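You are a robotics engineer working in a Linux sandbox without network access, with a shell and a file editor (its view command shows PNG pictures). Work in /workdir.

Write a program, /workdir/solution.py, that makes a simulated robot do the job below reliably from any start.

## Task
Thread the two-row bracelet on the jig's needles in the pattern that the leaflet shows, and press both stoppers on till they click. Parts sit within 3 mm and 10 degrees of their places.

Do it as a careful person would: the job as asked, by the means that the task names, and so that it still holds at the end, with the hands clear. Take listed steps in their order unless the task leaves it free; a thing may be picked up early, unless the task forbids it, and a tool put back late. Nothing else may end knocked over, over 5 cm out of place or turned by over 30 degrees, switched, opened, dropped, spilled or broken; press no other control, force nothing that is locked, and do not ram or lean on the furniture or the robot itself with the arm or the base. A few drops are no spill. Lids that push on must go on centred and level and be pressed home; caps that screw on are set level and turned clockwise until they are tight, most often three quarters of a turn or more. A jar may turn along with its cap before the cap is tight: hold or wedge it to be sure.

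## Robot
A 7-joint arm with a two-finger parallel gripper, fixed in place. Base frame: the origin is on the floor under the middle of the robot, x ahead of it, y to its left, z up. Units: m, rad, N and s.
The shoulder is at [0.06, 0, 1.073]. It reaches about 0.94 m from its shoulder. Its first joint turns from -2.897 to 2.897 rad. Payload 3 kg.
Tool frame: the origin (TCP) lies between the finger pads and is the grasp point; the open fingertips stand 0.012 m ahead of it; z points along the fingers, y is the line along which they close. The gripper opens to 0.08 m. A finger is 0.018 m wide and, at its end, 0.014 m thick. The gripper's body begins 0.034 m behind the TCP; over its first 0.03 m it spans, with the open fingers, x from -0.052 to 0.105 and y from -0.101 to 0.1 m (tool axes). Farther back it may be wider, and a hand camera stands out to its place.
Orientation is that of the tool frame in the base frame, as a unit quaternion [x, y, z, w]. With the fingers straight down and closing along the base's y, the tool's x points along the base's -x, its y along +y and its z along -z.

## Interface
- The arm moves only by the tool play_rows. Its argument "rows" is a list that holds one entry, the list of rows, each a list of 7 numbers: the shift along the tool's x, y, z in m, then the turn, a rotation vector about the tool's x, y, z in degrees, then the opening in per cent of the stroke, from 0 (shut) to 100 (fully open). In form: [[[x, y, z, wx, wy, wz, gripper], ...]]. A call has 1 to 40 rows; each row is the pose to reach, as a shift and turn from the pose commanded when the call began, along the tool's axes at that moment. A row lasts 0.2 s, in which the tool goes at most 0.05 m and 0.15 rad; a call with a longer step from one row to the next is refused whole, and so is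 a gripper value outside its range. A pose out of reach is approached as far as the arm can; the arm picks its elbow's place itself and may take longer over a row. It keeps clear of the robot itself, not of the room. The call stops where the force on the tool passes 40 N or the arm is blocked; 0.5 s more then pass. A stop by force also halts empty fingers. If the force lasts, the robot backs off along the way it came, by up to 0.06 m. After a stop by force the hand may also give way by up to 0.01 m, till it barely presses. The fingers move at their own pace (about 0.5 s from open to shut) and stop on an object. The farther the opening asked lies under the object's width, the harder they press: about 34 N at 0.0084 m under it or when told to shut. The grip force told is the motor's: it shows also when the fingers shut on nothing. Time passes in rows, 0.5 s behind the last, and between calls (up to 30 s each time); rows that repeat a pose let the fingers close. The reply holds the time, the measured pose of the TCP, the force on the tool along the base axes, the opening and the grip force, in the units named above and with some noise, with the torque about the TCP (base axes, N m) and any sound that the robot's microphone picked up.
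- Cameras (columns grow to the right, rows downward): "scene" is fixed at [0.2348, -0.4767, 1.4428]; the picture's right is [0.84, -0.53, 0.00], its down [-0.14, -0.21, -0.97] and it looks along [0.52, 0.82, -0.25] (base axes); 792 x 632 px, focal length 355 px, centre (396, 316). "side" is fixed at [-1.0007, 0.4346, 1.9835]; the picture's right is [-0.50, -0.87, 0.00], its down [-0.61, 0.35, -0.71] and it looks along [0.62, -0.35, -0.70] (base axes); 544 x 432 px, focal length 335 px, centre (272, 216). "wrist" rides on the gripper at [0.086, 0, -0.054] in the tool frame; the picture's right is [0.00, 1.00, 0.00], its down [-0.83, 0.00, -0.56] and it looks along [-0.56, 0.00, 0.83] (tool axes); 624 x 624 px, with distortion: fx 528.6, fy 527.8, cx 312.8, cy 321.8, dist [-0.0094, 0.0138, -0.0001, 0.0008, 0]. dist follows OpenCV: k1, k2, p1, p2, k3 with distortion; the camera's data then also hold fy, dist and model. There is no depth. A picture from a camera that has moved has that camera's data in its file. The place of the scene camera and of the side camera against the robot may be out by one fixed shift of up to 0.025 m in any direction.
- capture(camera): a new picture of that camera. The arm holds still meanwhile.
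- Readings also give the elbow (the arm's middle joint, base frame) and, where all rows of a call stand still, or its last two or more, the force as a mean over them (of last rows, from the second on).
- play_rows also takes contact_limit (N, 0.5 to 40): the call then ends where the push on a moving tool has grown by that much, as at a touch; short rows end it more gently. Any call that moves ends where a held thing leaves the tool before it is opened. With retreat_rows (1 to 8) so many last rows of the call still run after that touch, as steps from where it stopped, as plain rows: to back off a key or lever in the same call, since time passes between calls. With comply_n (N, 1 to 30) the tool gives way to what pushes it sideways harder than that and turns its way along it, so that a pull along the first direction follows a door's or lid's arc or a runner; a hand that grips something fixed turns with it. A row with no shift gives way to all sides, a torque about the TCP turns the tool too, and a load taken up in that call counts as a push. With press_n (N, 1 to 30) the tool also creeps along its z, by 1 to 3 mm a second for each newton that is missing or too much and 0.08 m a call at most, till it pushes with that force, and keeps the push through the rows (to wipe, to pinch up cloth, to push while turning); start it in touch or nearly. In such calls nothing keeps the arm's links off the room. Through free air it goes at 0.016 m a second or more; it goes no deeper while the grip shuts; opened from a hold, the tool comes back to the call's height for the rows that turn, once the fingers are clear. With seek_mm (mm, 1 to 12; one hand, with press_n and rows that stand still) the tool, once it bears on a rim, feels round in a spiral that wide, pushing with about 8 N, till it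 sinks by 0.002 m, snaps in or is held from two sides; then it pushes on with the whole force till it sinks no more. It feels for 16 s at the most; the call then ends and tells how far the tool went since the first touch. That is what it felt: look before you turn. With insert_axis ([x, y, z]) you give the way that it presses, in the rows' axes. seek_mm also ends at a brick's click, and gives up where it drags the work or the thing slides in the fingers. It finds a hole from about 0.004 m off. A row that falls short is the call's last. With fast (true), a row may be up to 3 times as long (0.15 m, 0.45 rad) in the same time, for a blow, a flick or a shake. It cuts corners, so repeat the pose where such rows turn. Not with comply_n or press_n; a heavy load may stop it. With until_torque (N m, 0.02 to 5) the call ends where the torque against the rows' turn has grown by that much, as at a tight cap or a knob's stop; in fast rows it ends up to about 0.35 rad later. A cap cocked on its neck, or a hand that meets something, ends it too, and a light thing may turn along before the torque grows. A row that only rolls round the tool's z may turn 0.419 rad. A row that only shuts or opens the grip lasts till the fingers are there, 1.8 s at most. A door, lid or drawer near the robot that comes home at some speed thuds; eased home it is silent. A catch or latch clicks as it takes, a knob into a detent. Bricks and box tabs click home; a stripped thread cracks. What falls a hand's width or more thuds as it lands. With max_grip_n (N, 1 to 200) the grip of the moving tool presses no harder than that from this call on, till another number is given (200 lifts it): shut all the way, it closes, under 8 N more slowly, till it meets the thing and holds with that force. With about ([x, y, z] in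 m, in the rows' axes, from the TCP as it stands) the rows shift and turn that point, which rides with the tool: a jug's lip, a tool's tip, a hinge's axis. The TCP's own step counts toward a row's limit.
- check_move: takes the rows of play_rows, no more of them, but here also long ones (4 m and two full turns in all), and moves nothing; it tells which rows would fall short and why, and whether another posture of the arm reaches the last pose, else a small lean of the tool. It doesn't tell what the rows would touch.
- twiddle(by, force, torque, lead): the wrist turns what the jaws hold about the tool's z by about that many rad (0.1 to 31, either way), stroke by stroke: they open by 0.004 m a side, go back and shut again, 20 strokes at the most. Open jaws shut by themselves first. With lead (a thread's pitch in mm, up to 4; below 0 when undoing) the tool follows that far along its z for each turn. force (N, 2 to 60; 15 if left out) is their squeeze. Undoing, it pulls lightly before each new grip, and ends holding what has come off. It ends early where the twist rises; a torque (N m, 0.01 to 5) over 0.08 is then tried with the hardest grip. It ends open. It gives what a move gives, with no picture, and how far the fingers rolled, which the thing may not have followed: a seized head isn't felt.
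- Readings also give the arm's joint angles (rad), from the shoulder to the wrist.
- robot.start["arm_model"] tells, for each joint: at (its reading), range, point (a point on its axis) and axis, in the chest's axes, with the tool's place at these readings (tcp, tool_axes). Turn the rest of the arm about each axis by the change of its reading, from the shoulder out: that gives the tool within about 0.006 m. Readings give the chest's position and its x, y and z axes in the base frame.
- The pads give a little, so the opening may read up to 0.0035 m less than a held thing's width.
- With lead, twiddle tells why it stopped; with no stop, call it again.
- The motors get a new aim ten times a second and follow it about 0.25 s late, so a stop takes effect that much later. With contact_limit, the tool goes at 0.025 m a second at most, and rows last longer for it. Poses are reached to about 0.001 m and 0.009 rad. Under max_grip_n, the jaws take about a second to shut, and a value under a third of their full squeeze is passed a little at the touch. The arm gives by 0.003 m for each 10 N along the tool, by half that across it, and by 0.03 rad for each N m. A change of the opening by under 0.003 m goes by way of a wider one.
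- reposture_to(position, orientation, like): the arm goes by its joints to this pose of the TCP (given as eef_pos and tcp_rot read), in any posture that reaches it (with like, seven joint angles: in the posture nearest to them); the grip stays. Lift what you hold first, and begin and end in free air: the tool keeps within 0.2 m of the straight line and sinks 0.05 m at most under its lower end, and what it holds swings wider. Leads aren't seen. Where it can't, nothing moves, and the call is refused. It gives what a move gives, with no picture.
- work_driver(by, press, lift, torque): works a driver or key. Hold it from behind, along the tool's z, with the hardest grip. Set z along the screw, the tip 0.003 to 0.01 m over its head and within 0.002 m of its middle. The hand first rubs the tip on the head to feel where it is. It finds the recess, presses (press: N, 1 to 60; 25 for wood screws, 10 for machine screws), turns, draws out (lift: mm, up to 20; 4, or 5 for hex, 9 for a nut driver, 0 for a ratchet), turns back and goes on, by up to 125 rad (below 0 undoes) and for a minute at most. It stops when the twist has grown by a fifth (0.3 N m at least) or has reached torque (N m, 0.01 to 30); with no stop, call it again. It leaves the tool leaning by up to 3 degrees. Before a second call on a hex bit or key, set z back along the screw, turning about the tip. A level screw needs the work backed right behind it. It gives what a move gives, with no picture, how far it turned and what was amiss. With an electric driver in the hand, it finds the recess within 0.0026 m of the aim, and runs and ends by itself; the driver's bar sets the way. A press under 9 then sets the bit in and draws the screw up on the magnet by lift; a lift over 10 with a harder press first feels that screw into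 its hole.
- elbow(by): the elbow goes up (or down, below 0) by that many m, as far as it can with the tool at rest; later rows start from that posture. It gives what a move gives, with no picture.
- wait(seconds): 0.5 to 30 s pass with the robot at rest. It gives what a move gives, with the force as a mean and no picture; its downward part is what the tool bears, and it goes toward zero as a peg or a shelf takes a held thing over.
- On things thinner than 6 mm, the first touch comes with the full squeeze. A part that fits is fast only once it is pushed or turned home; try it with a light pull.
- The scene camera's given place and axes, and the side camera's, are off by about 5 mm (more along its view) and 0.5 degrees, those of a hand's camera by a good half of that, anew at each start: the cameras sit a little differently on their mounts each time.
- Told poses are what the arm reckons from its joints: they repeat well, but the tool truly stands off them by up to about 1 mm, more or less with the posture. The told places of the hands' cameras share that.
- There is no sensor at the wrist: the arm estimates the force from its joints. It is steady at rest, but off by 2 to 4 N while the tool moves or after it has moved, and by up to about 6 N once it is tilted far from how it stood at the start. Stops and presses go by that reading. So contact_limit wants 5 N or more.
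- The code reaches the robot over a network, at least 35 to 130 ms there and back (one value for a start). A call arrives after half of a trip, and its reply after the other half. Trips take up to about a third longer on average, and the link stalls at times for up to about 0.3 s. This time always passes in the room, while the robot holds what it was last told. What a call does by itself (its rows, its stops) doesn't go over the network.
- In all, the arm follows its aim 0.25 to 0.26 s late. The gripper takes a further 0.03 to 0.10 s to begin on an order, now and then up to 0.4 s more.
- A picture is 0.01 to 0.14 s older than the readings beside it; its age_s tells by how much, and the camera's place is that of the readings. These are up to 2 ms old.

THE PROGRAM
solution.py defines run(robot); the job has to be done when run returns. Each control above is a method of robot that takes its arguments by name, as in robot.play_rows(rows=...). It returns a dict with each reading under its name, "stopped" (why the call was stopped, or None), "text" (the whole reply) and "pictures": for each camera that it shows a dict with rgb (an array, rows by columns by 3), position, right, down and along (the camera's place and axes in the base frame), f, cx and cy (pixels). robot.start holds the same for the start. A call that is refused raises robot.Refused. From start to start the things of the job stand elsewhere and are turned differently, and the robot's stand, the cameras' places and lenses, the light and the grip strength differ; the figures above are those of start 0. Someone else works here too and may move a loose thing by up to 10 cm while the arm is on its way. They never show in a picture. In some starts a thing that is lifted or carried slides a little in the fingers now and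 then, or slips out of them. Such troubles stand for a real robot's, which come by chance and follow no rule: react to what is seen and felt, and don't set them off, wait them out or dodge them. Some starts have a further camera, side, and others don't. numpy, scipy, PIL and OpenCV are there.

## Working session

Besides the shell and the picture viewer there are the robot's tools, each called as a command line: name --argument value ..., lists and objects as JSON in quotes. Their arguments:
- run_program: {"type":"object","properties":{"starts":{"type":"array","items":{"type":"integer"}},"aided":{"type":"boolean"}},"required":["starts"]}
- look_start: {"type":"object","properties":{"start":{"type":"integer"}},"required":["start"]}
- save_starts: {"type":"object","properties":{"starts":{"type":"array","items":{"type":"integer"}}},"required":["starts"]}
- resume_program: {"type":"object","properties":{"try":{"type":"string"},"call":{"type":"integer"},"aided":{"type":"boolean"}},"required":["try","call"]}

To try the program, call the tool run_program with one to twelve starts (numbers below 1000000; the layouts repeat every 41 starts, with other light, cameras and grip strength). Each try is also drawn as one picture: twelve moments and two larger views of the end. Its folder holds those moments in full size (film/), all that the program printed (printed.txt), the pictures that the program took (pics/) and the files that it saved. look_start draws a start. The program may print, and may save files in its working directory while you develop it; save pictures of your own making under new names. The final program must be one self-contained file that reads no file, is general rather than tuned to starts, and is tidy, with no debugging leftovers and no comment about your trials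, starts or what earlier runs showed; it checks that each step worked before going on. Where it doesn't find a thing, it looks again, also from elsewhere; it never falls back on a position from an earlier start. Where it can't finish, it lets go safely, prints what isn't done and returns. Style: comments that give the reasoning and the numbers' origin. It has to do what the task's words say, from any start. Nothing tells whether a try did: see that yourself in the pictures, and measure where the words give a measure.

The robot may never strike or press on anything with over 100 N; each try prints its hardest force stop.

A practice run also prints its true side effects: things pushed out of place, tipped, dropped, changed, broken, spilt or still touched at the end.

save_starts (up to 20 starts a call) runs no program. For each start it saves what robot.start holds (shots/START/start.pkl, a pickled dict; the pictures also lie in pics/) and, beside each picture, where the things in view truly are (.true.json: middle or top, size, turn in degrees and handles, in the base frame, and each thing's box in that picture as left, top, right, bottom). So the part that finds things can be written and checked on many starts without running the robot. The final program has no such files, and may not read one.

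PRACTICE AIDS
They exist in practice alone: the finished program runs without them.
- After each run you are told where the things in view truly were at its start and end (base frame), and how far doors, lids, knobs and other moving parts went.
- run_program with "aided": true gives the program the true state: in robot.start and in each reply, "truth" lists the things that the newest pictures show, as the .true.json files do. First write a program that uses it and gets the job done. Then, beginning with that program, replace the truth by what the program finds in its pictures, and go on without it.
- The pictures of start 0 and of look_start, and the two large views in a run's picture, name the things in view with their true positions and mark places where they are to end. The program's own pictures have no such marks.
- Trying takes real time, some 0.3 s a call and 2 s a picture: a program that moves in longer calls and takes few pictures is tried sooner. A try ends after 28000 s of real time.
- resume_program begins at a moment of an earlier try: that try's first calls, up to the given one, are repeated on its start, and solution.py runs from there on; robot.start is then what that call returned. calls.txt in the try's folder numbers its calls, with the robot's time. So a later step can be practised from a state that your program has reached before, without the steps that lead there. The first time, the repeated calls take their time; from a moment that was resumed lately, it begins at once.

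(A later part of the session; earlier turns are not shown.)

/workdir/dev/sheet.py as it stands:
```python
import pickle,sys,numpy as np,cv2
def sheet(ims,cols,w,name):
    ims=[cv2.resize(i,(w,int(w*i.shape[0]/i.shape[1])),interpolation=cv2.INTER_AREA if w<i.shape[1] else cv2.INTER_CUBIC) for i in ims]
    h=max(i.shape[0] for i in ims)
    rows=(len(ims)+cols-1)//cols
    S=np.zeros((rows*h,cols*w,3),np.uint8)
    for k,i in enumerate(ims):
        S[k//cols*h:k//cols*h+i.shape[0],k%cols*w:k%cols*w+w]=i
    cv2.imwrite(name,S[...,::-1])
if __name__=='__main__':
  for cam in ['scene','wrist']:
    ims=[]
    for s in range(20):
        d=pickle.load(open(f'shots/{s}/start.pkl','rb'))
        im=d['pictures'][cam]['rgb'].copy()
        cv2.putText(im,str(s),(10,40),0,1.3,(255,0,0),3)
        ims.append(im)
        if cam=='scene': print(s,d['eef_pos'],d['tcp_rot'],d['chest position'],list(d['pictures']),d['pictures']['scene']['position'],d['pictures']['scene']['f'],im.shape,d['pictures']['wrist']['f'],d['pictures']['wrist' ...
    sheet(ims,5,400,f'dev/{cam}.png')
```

View /workdir/dev/a.png

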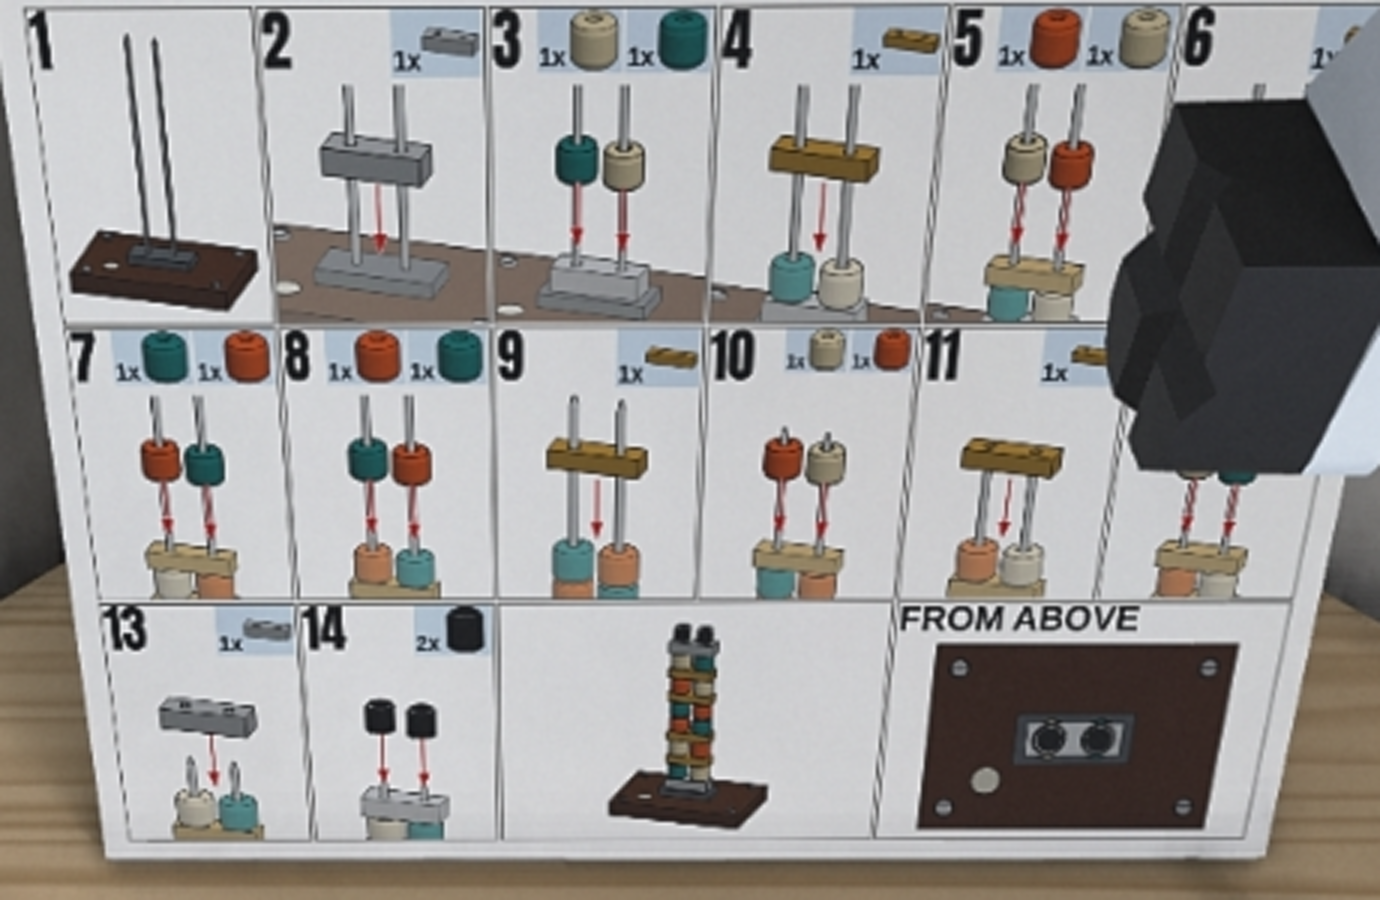

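View /workdir/dev/b.png

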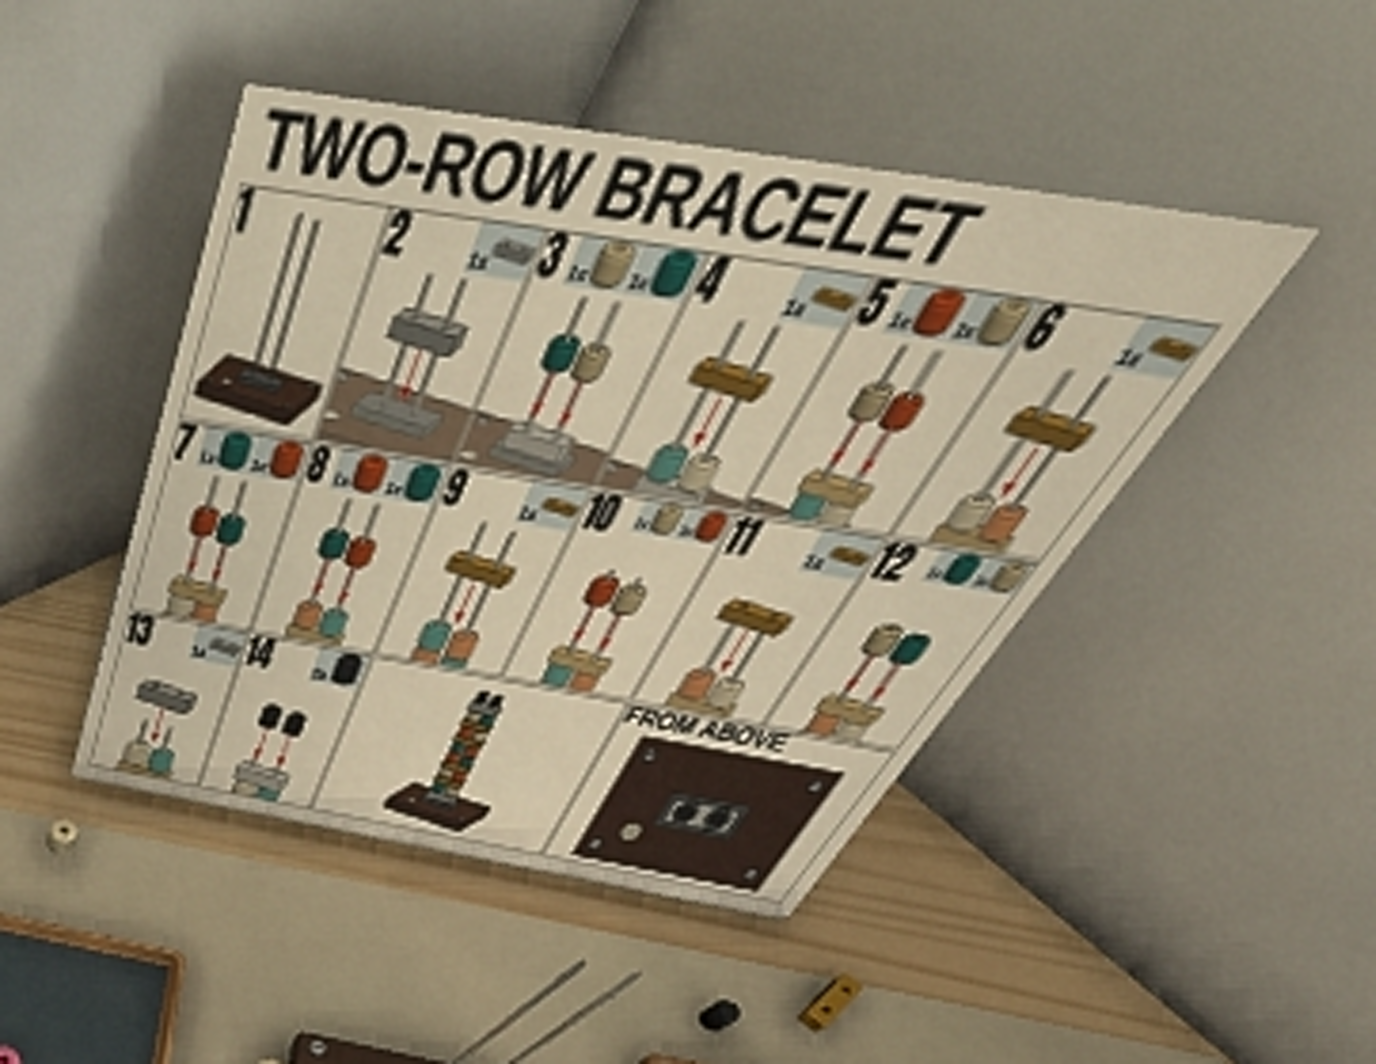

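```bash
cd /workdir; cat > dev/lib0.py <<'E'
import numpy as np, cv2, pickle, time
from scipy.spatial.transform import Rotation as Rot
np.set_printoptions(precision=4,suppress=True,linewidth=160)
def down(yaw,pitch=0.0,roll=0.0):
    return (Rot.from_euler('z',yaw,degrees=True)*Rot.from_euler('y',180,degrees=True)*Rot.from_euler('y',pitch,degrees=True)*Rot.from_euler('x',roll,degrees=True)).as_matrix()
class A:
    def __init__(s,robot):
        s.r=robot; s.grip=100; s.log=[]; s.take(robot.start)
    def take(s,rep):
        s.rep=rep; s.p=np.array(rep['eef_pos']); s.R=Rot.from_quat(rep['tcp_rot']).as_matrix(); return rep
    def go(s,p,R=None,grip=None,step=0.045,hold=0,**kw):
        R=s.R if R is None else R
        if grip is not None: s.grip=grip
        d=s.R.T@(np.array(p)-s.p); w=Rot.from_matrix(s.R.T@R).as_rotvec()
        n=int(max(1,np.ceil(np.linalg.norm(d)/step),np.ceil(np.linalg.norm(w)/0.14)))
        rows=[[*map(float,d*k/n),*map(float,np.degrees(w)*k/n),s.grip] for k in range(1,n+1)]
        rows+=[rows[-1]]*hold
        rep=s.take(s.r.play_rows(rows=[rows],**kw))
        print('go',np.array(p),'err mm',(s.p-p)*1e3,'rot',np.degrees(Rot.from_matrix(s.R@R.T).as_rotvec()),'F',rep['ft_force'],'op',rep['opening'],rep['grasp_force'],'t',rep['clock'],rep['stopped'],list(rep.get('pictures',{})))
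        return rep
    def snap(s,tag='',cam='wrist'):
        rep=s.take(s.r.capture(camera=cam))
        s.log.append((tag,{k:v for k,v in rep.items()}))
        return rep
    def save(s):
        pickle.dump(s.log,open('log.pkl','wb'))
E
cat dev/lib0.py > solution.py; cat >> solution.py <<'E'
def run(robot):
    a=A(robot)
    J=np.array([0.565,0.07,0.74])
    r=a.go([0.50,0.07,1.15],down(0)); print(r['text']); print(r.keys())
    r=a.snap('over'); print(r['text']); print([(t['name'],t['centre']) for t in r['truth']] if isinstance(r['truth'],list) else r['truth'])
    a.go([0.52,0.07,1.12],down(0,25)); a.snap('leaf')
    a.go([0.52,0.07,1.12],down(0,-25)); a.snap('leaf2')
    a.go([0.565,0.07,1.0],down(0)); a.snap('j0')
    a.go([0.565,0.07,0.96],down(0)); r=a.snap('j1'); print(r['truth'])
    a.go([0.565,0.07,0.96],down(45)); a.snap('j2')
    a.go([0.565,0.07,0.96],down(90)); a.snap('j3')
    a.go([0.565,0.0,0.96],down(90)); r=a.snap('j4'); print(r['truth'])
    a.go([0.565,0.0,0.96],down(0)); 
    a.go([0.565,0.14,0.96],down(-90)); r=a.snap('j5'); print(r['truth'])
    a.go([0.50,0.07,0.96],down(0)); r=a.snap('j6'); print(r['truth'])
    a.save()
E
```

```text
(no output)
```

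run_program --starts '[1]' --aided true

```text
start 1: the program crashed; ended at 2 s after 2 calls; force stops 0; side effects: none; picture: runs/004_start1/film.png
truly, at the start (base frame, m): end bar middle [0.625, -0.138, 0.749], turned 135.0 degrees; teal barrel bead middle [0.676, 0.417, 0.747], turned 156.0 degrees; cream barrel bead middle [0.487, -0.018, 0.747], turned -112.0 degrees; spacer bar middle [0.566, -0.232, 0.748], turned 93.0 degrees; cream barrel bead middle [0.583, 0.516, 0.747], turned -50.0 degrees; orange barrel bead middle [0.446, 0.1, 0.747], turned -177.0 degrees; spacer bar middle [0.405, 0.028, 0.744], turned -70.0 degrees; orange barrel bead middle [0.677, 0.51, 0.747], turned -104.0 degrees; teal barrel bead middle [0.585, 0.376, 0.751], turned -175.0 degrees; teal barrel bead middle [0.504, 0.095, 0.747], turned -45.0 degrees; orange barrel bead middle [0.445, 0.268, 0.747], turned -114.0 degrees; spacer bar middle [0.438, -0.1, 0.744], turned 115.0 degrees; orange barrel bead middle [0.432, 0.144, 0.747], turned -173.0 degrees; cream barrel bead middle [0.447, 0.207, 0.747], turned 70.0 degrees; spacer bar middle [0.441, -0.191, 0.744], turned 83.0 degrees; cream barrel bead middle [0.41, 0.341, 0.747], turned -166.0 degrees
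truly, at the end (base frame, m): end bar middle [0.625, -0.138, 0.749], turned 135.0 degrees; teal barrel bead middle [0.676, 0.417, 0.747], turned 156.0 degrees; cream barrel bead middle [0.487, -0.018, 0.747], turned -112.0 degrees; spacer bar middle [0.566, -0.232, 0.748], turned 93.0 degrees; cream barrel bead middle [0.583, 0.516, 0.747], turned -50.0 degrees; orange barrel bead middle [0.446, 0.1, 0.747], turned -177.0 degrees; spacer bar middle [0.405, 0.028, 0.744], turned -70.0 degrees; orange barrel bead middle [0.677, 0.51, 0.747], turned -104.0 degrees; teal barrel bead middle [0.585, 0.376, 0.751], turned -175.0 degrees; teal barrel bead middle [0.504, 0.095, 0.747], turned -45.0 degrees; orange barrel bead middle [0.445, 0.268, 0.747], turned -114.0 degrees; spacer bar middle [0.438, -0.1, 0.744], turned 115.0 degrees; orange barrel bead middle [0.432, 0.144, 0.747], turned -173.0 degrees; cream barrel bead middle [0.447, 0.207, 0.747], turned 70.0 degrees; spacer bar middle [0.441, -0.191, 0.744], turned 83.0 degrees; cream barrel bead middle [0.41, 0.341, 0.747], turned -166.0 degrees
go [0.5  0.07 1.15] err mm [ 0.5 -0.3  0.4] rot [0.     0.1146 0.    ] F [-1.1, -1.6, 0.2] op 0.0799 0.0 t 1.6 None []
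clock: 1.6
eef_pos: [0.5005, 0.0697, 1.1504]
tcp_rot: [0.0, 1.0, 0.0, -0.001]
ft_force: [-1.1, -1.6, 0.2]
wrist_torque: [0.08, -0.41, 0.03]
opening: 0.0799
grasp_force: 0.0
joint angles: [0.295, -0.358, -0.122, 2.239, -0.044, 1.258, 0.194]
elbow: [0.031, -0.0189, 1.3979]
joints allow a turn about the tool's z of: [1.92, -4.712]
chest position: [-0.0, 0.0, 1.0732]
chest axes: [[1.0, -0.0001, 0.0], [0.0001, 1.0, 0.0], [0.0, 0.0, 1.0]]
dict_keys(['stopped', 'text', 'clock', 'eef_pos', 'tcp_rot', 'ft_force', 'wrist_torque', 'opening', 'grasp_force', 'joint angles', 'elbow', "joints allow a turn about the tool's z of", 'chest position', 'chest axes', 'truth', 'pictures'])
Traceback (most recent call last):
  File "solution.py", line 31, in run
    r=a.snap('over'); print(r['text']); print([(t['name'],t['centre']) for t in r['truth']] if isinstance(r['truth'],list) else r['truth'])
  File "solution.py", line 22, in snap
    rep=s.take(s.r.capture(camera=cam))
  File "solution.py", line 10, in take
    s.rep=rep; s.p=np.array(rep['eef_pos']); s.R=Rot.from_quat(rep['tcp_rot']).as_matrix(); return rep
                            ~~~^^^^^^^^^^^
KeyError: 'eef_pos'
```

```bash
cd /workdir; python3 - <<'E'
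s=open('solution.py').read()
s=s.replace("rep=s.take(s.r.capture(camera=cam))\n        s.log.append((tag,{k:v for k,v in rep.items()}))","rep=s.r.capture(camera=cam)\n        s.log.append((tag,{**s.rep,**rep}))")
s=s.replace("r=a.snap('over'); print(r['text']);","r=a.snap('over'); print(r['text'],r.keys());")
open('solution.py','w').write(s)
s=open('dev/lib0.py').read()
s=s.replace("rep=s.take(s.r.capture(camera=cam))\n        s.log.append((tag,{k:v for k,v in rep.items()}))","rep=s.r.capture(camera=cam)\n        s.log.append((tag,{**s.rep,**rep}))")
open('dev/lib0.py','w').write(s)
E
sed -i "s/print(r\['truth'\])//" solution.py
```

```text
(no output)
```

run_program --starts '[1]' --aided true

```text
start 1: the program ran to its end; ended at 23 s after 21 calls; force stops 0; side effects: none; picture: runs/005_start1/film.png
truly, at the start (base frame, m): end bar middle [0.625, -0.138, 0.749], turned 135.0 degrees; teal barrel bead middle [0.676, 0.417, 0.747], turned 156.0 degrees; cream barrel bead middle [0.487, -0.018, 0.747], turned -112.0 degrees; spacer bar middle [0.566, -0.232, 0.748], turned 93.0 degrees; cream barrel bead middle [0.583, 0.516, 0.747], turned -50.0 degrees; orange barrel bead middle [0.446, 0.1, 0.747], turned -177.0 degrees; spacer bar middle [0.405, 0.028, 0.744], turned -70.0 degrees; orange barrel bead middle [0.677, 0.51, 0.747], turned -104.0 degrees; teal barrel bead middle [0.585, 0.376, 0.751], turned -175.0 degrees; teal barrel bead middle [0.504, 0.095, 0.747], turned -45.0 degrees; orange barrel bead middle [0.445, 0.268, 0.747], turned -114.0 degrees; spacer bar middle [0.438, -0.1, 0.744], turned 115.0 degrees; orange barrel bead middle [0.432, 0.144, 0.747], turned -173.0 degrees; cream barrel bead middle [0.447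, 0.207, 0.747], turned 70.0 degrees; spacer bar middle [0.441, -0.191, 0.744], turned 83.0 degrees; cream barrel bead middle [0.41, 0.341, 0.747], turned -166.0 degrees
truly, at the end (base frame, m): end bar middle [0.625, -0.138, 0.749], turned 135.0 degrees; teal barrel bead middle [0.676, 0.417, 0.747], turned 156.0 degrees; cream barrel bead middle [0.487, -0.018, 0.747], turned -112.0 degrees; cream barrel bead middle [0.583, 0.516, 0.747], turned -50.0 degrees; orange barrel bead middle [0.446, 0.1, 0.747], turned -177.0 degrees; spacer bar middle [0.405, 0.028, 0.744], turned -70.0 degrees; orange barrel bead middle [0.677, 0.51, 0.747], turned -104.0 degrees; teal barrel bead middle [0.585, 0.376, 0.751], turned -175.0 degrees; teal barrel bead middle [0.504, 0.095, 0.747], turned -45.0 degrees; orange barrel bead middle [0.445, 0.268, 0.747], turned -114.0 degrees; spacer bar middle [0.438, -0.1, 0.744], turned 115.0 degrees; orange barrel bead middle [0.432, 0.144, 0.747], turned -173.0 degrees; cream barrel bead middle [0.447, 0.207, 0.747], turned 70.0 degrees; spacer bar middle [0.441, -0.191, 0.744], turned 83.0 degrees; cream barrel bead middle [0.41, 0.341, 0.747], turned -166.0 degrees; teal barrel bead middle [0.514, 0.515, 0.747], turned -144.0 degrees
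es: [0.295, -0.36, -0.122, 2.244, -0.044, 1.257, 0.194]
elbow: [0.03, -0.0199, 1.3979]
joints allow a turn about the tool's z of: [1.92, -4.712]
chest position: [0.0001, 0.0, 1.0732]
chest axes: [[1.0, -0.0001, 0.0], [0.0001, 1.0, 0.0], [0.0, 0.0, 1.0]]
dict_keys(['stopped', 'text', 'clock', 'eef_pos', 'tcp_rot', 'ft_force', 'wrist_torque', 'opening', 'grasp_force', 'joint angles', 'elbow', "joints allow a turn about the tool's z of", 'chest position', 'chest axes', 'truth', 'pictures'])
taken dict_keys(['stopped', 'text', 'taken', 'truth', 'pictures'])
[('end bar', [0.625, -0.138, 0.749]), ('teal barrel bead', [0.676, 0.417, 0.747]), ('cream barrel bead', [0.487, -0.018, 0.747]), ('spacer bar', [0.566, -0.232, 0.748]), ('cream barrel bead', [0.583, 0.516, 0.747]), ('orange barrel bead', [0.446, 0.1, 0.747]), ('spacer bar', [0.405, 0.028, 0.744]), ('orange barrel bead', [0.677, 0.51, 0.747]), ('teal barrel bead', [0.585, 0.376, 0.751]), ('teal barrel bead', [0.504, 0.095, 0.747]), ('orange barrel bead', [0.445, 0.268, 0.747]), ('spacer bar', [0.438, -0.1, 0.744]), ('orange barrel bead', [0.432, 0.144, 0.747]), ('cream barrel bead', [0.447, 0.207, 0.747]), ('spacer bar', [0.441, -0.191, 0.744]), ('cream barrel bead', [0.41, 0.341, 0.747])]
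go [0.52 0.07 1.12] err mm [-0.4  0.8  0.8] rot [-0.1989 -0.1785  0.1614] F [-0.5, -0.7, -0.3] op 0.0799 0.1 t 3.1 None []
go [0.52 0.07 1.12] err mm [ 0.7 -0.6  0.4] rot [ 0.0496 -0.07   -0.2238] F [-0.5, -2.1, 1.0] op 0.0799 0.0 t 5.3 None []
go [0.565 0.07  1.   ] err mm [-0.4  0.4 -0.5] rot [0.3438 0.     0.    ] F [0.1, -0.1, -0.5] op 0.0799 0.0 t 6.8 None []
go [0.565 0.07  0.96 ] err mm [ 0.1 -0.3 -0.6] rot [-0.2292  0.     -0.1146] F [0.0, -0.8, -0.1] op 0.0799 0.0 t 7.9 None []
go [0.565 0.07  0.96 ] err mm [0.1 0.5 0.2] rot [-0.1059 -0.0439  0.178 ] F [-0.6, -1.1, 0.1] op 0.0799 0.1 t 10.0 None []
go [0.565 0.07  0.96 ] err mm [0.1 0.1 0.3] rot [-0.081  -0.081   0.1621] F [-0.7, -0.6, -0.5] op 0.0799 0.2 t 12.0 None []
go [0.565 0.    0.96 ] err mm [-0.5 -0.2 -0.5] rot [ 0.2431 -0.081   0.    ] F [0.7, -1.5, -1.4] op 0.0799 0.0 t 13.1 None []
go [0.565 0.    0.96 ] err mm [-0.2  0.  -0.2] rot [-0.1146  0.2292 -0.2292] F [-0.3, -1.0, 0.0] op 0.0799 0.1 t 16.4 None []
go [0.565 0.14  0.96 ] err mm [ 0.8 -0.3  0.3] rot [ 0.2429  0.081  -0.081 ] F [-0.6, -0.4, -0.5] op 0.0799 0.0 t 19.4 None []
go [0.5  0.07 0.96] err mm [-0.8  0.2  0. ] rot [-0.4584  0.      0.4584] F [-0.1, -0.5, 0.7] op 0.0799 0.1 t 22.6 None []
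```

```bash
cd /workdir; ls runs/005_start1 runs/005_start1/pics; cat runs/005_start1/calls.txt | cut -c1-200| head -8; cat > dev/show.py <<'E'
import pickle,sys,cv2
sys.path.insert(0,'dev')
from sheet import sheet
L=pickle.load(open(sys.argv[1]+'/log.pkl','rb'))
sel=sys.argv[2].split(',') if len(sys.argv)>2 and sys.argv[2]!='all' else None
ims=[]
for tag,r in L:
    if sel and tag not in sel: continue
    for c,p in r['pictures'].items():
        im=p['rgb'].copy(); cv2.putText(im,tag,(5,25),0,0.8,(255,0,0),2); ims.append(im)
sheet(ims,int(sys.argv[3]) if len(sys.argv)>3 else 3,int(sys.argv[4]) if len(sys.argv)>4 else 624,'dev/a.png')
E
python3 dev/show.py runs/005_start1 over,leaf,j0,j1,j2,j3,j4,j5,j6
```

```text
runs/005_start1:
calls.txt
film
film.png
log.pkl
pics
printed.txt
solution.py

runs/005_start1/pics:
000_scene.json
000_scene.png
000_side.json
000_side.png
000_wrist.json
000_wrist.png
002_wrist.json
002_wrist.png
004_wrist.json
004_wrist.png
007_wrist.json
007_wrist.png
009_wrist.json
009_wrist.png
011_wrist.json
011_wrist.png
013_wrist.json
013_wrist.png
016_wrist.json
016_wrist.png
018_wrist.json
018_wrist.png
022_wrist.json
022_wrist.png
024_wrist.json
024_wrist.png
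1 1.6 s play_rows
2 1.7 s capture
3 3.1 s play_rows
4 3.2 s capture
5 5.3 s play_rows
6 5.4 s capture
7 6.8 s play_rows
8 7.0 s capture
```

View /workdir/dev/a.png

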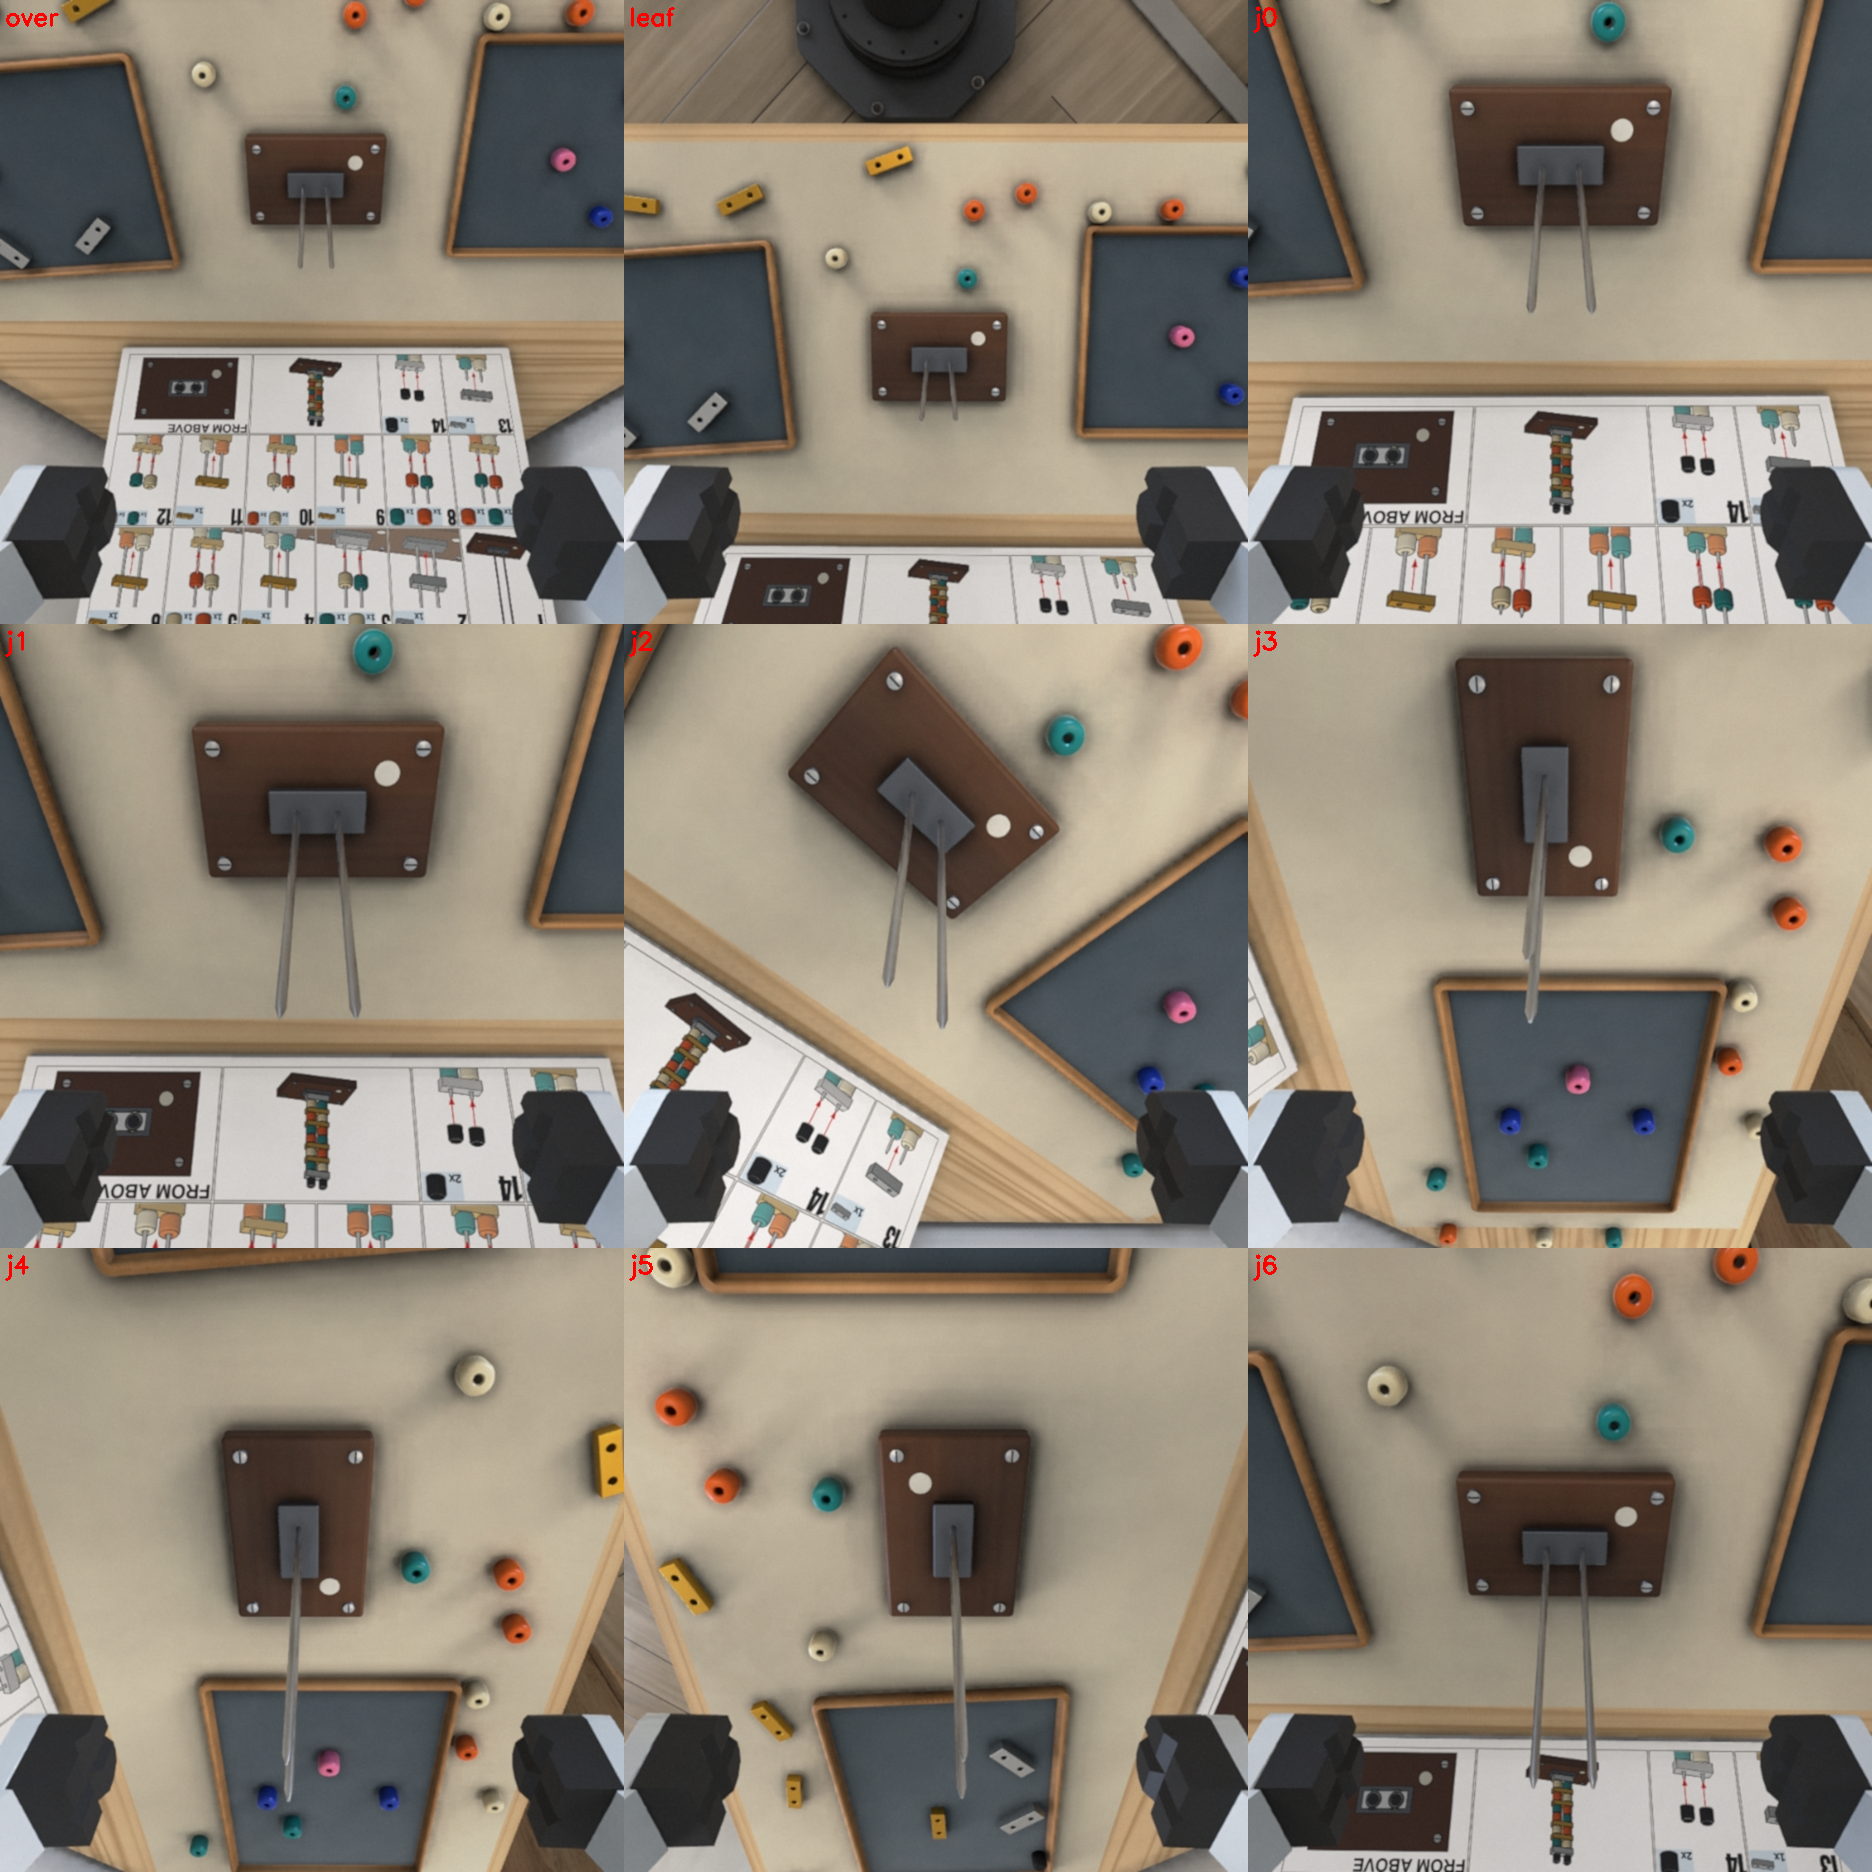

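View /workdir/runs/005_start1/film.png

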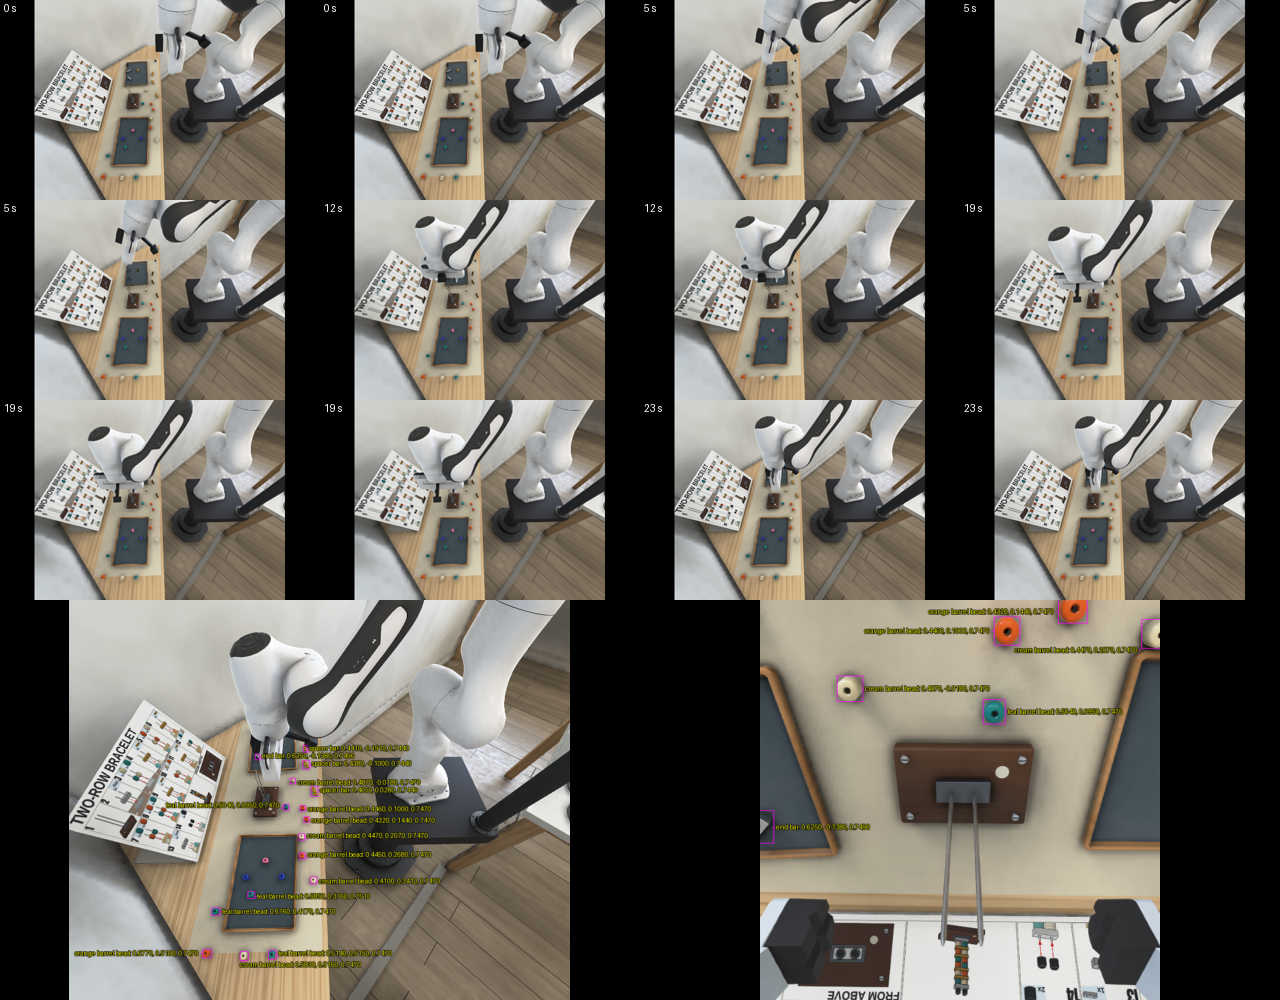

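```bash
cd /workdir; cat > dev/geo.py <<'E'
import numpy as np,cv2,pickle
from scipy.spatial.transform import Rotation as Rot
np.set_printoptions(precision=4,suppress=True,linewidth=160)
def K(p): return np.array([[p['f'],0,p['cx']],[0,p.get('fy',p['f']),p['cy']],[0,0,1]])
def Rc(p): return np.array([p['right'],p['down'],p['along']]).T
def ray(p,uv):
    n=cv2.undistortPoints(np.array(uv,float).reshape(-1,1,2),K(p),np.array(p.get('dist',[0]*5),float)).reshape(-1,2)
    d=np.c_[n,np.ones(len(n))]@Rc(p).T
    return d/np.linalg.norm(d,axis=1)[:,None]
def proj(p,X):
    c=(np.array(X,float).reshape(-1,3)-p['position'])@Rc(p)
    return cv2.projectPoints(c,np.zeros(3),np.zeros(3),K(p),np.array(p.get('dist',[0]*5),float))[0].reshape(-1,2)
def tri(obs):
    A=np.zeros((3,3));b=np.zeros(3)
    for p,uv in obs:
        d=ray(p,uv)[0];M=np.eye(3)-np.outer(d,d);A+=M;b+=M@p['position']
    return np.linalg.solve(A,b)
E
cat > dev/a.py <<'E'
import sys; sys.path.insert(0,'dev')
from geo import *
from scipy.optimize import least_squares
L=dict(pickle.load(open('runs/005_start1/log.pkl','rb')))
P={k:v['pictures']['wrist'] for k,v in L.items()}
for k,v in L.items():
    R=Rot.from_quat(v['tcp_rot']).as_matrix();p=P[k]
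    print(k,R.T@(p['position']-v['eef_pos']),Rot.from_matrix(R.T@Rc(p)).as_rotvec(degrees=True),p['age_s'])
off={'over':(0,0),'leaf':(624,0),'j0':(1248,0),'j1':(0,624),'j2':(624,624),'j3':(1248,624),'j4':(0,1248),'j5':(624,1248),'j6':(1248,1248)}
O={'dot':{'over':(355,163),'j0':(1622,130),'j1':(387,773),'j2':(998,825),'j3':(1580,856),'j4':(329,1586),'j5':(920,1483),'j6':(1626,1517)},
'sFL':{'over':(375,149),'j0':(1653,107),'j1':(423,748),'j2':(1036,831),'j3':(1601,884),'j4':(348,1608),'j5':(896,1456),'j6':(1657,1498)},
'sFR':{'over':(256,149),'j0':(1467,108),'j1':(212,748),'j2':(894,681),'j3':(1611,684),'j4':(355,1457),'j5':(903,1607),'j6':(1473,1497)},
'sBL':{'over':(370,216),'j0':(1643,213),'j1':(410,864),'j2':(952,903),'j3':(1493,884),'j4':(252,1608),'j5':(1012,1456),'j6':(1646,1587)},
'sBR':{'over':(260,216),'j0':(1477,213),'j1':(224,864),'j2':(811,776),'j3':(1477,684),'j4':(240,1457),'j5':(999,1607),'j6':(1482,1586)},
'tL':{'j0':(1592,313),'j1':(356,1019),'j2':(942,1028),'j3':(1531,1023),'j4':(288,1803),'j6':(1593,1789)},
'tR':{'j0':(1531,313),'j1':(281,1019),'j2':(888,988),'j5':(962,1799),'j6':(1533,1789)},
'bL':{'j0':(1579,169),'j1':(339,815),'j2':(941,822),'j6':(1585,1550)},
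'bR':{'j0':(1541,169),'j1':(297,815),'j2':(911,795),'j6':(1546,1550)},
'teal':{'over':(346,98),'j0':(1608,22),'j1':(374,652),'j2':(1067,738),'j3':(1679,836),'j4':(417,1570),'j5':(825,1497),'j6':(1614,1425)},
'plFR':{'j1':(192,729),'j2':(895,651),'j3':(1633,659),'j4':(374,1436),'j6':(1457,1478)},
'plBL':{'j1':(426,877),'j2':(952,918),'j3':(1478,895),'j4':(240,1616),'j6':(1661,1596)},
'blkFR':{'j1':(269,792),'j2':(907,759),'j3':(1568,747),'j4':(318,1506),'j6':(1523,1533)},
'blkBL':{'j1':(365,833),'j3':(1525,842),'j4':(280,1577),'j6':(1606,1564)},
}
O={n:{k:np.array(uv)-off[k] for k,uv in o.items()} for n,o in O.items()}
X0=np.array([tri([(P[k],uv) for k,uv in o.items()]) for o in O.values()])
def corr(p,c):
    q=dict(p);R=Rc(p);q['position']=p['position']+R@c[:3];R2=R@Rot.from_rotvec(c[3:]).as_matrix();q['right'],q['down'],q['along']=R2.T;return q
def res(x):
    c=x[:6];X=x[6:].reshape(-1,3)
    return np.concatenate([proj(corr(P[k],c),X[i])[0]-uv for i,o in enumerate(O.values()) for k,uv in o.items()]+[c[:3]/0.003,c[3:]/0.005])
x0=np.r_[np.zeros(6),X0.ravel()];print(res(x0).std())
s=least_squares(res,x0,x_scale=1e-3);print(s.fun.std(),s.x[:3]*1e3,np.degrees(s.x[3:6]))
for n,X in zip(O,s.x[6:].reshape(-1,3)):print(n,X)
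E
python3 dev/a.py
```

```text
over [ 0.0863 -0.0005 -0.0549] [-26.9374 -26.8422  87.0533] 0.017
leaf [ 0.086  -0.0002 -0.0547] [-26.9454 -26.8226  87.0391] 0.041
leaf2 [ 0.0863 -0.0004 -0.0548] [-26.9872 -26.7055  87.0082] 0.045
j0 [ 0.0862 -0.0001 -0.0546] [-26.8254 -26.8651  87.0643] 0.046
j1 [ 0.0861 -0.0006 -0.0546] [-26.9777 -26.8437  86.9506] 0.018
j2 [ 0.0862 -0.0005 -0.0547] [-26.9183 -26.9294  86.9046] 0.032
j3 [ 0.0866  0.0002 -0.0546] [-26.8807 -26.9821  87.0981] 0.044
j4 [ 0.0867 -0.0004 -0.0551] [-26.6738 -26.7696  87.0776] 0.02
j5 [ 0.0861 -0.0002 -0.0547] [-26.8334 -26.7147  86.9565] 0.021
j6 [ 0.0858 -0.0005 -0.055 ] [-26.9051 -26.7705  87.1419] 0.029
0.9576060911881507
0.6499945919125761 [-0.0148  0.899   0.4443] [ 0.1029 -0.1374 -0.0569]
dot [0.556  0.1045 0.7521]
sFL [0.5437 0.1205 0.7534]
sFR [0.544  0.0202 0.7534]
sBL [0.6041 0.1205 0.7537]
sBR [0.6041 0.0202 0.7535]
tL [0.5736 0.0803 0.9107]
tR [0.5739 0.0605 0.9104]
bL [0.5754 0.0813 0.7568]
bR [0.5749 0.0599 0.7587]
teal [0.5037 0.0947 0.75  ]
plFR [0.5351 0.0112 0.7498]
plBL [0.6137 0.1307 0.749 ]
blkFR [0.5634 0.0466 0.7585]
blkBL [0.5853 0.0948 0.7564]
```

```bash
cd /workdir; cat dev/lib0.py > solution.py; cat >> solution.py <<'E'
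def run(robot):
    a=A(robot)
    J=np.array([0.574,0.0704,0.911])
    def pick(x,y,zf,yaw,w,tag):
        a.go([a.p[0],a.p[1],0.96])
        a.go([x,y,0.96],down(yaw),grip=(w+0.012)/0.08*100)
        a.go([x,y,zf+0.06],down(yaw),hold=1); a.snap(tag+'pre')
        a.go([x,y,zf+0.025],down(yaw),hold=1)
        a.go([x,y,zf+0.0135],down(yaw),hold=1); a.snap(tag+'at')
        r=a.go(a.p,grip=0,hold=3); a.snap(tag+'shut')
        a.go([x,y,0.96],down(yaw))
    def thread(x,y,tag):
        a.go([x,y,0.96],down(90),hold=1)
        a.go([x,y,0.911+0.0135+0.012],down(90),hold=2); a.snap(tag+'above')
        a.go([x,y,0.911+0.0135+0.002],down(90),hold=2); a.snap(tag+'near')
        r=a.go([x,y,0.911-0.010],down(90),contact_limit=6); print(r['text']); a.snap(tag+'in')
        r=a.go(a.p,grip=40,hold=3); print(r['text']); a.snap(tag+'rel')
        a.go([x,y,0.96]);
    pick(0.625,-0.138,0.744,-45,0.014,'E')
    thread(J[0],J[1],'E')
    pick(0.585,0.376,0.744,60,0.018,'T')
    thread(J[0],J[1]+0.01,'T')
    pick(0.41,0.341,0.74,60,0.018,'C')
    thread(J[0],J[1]-0.01,'C')
    a.go([0.50,0.07,0.96],down(0),grip=100); r=a.snap('j6'); 
    a.go([0.50,0.07,0.96],down(0),grip=0,hold=3); r=a.snap('closed'); 
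    a.save()
E
```

```text
(no output)
```

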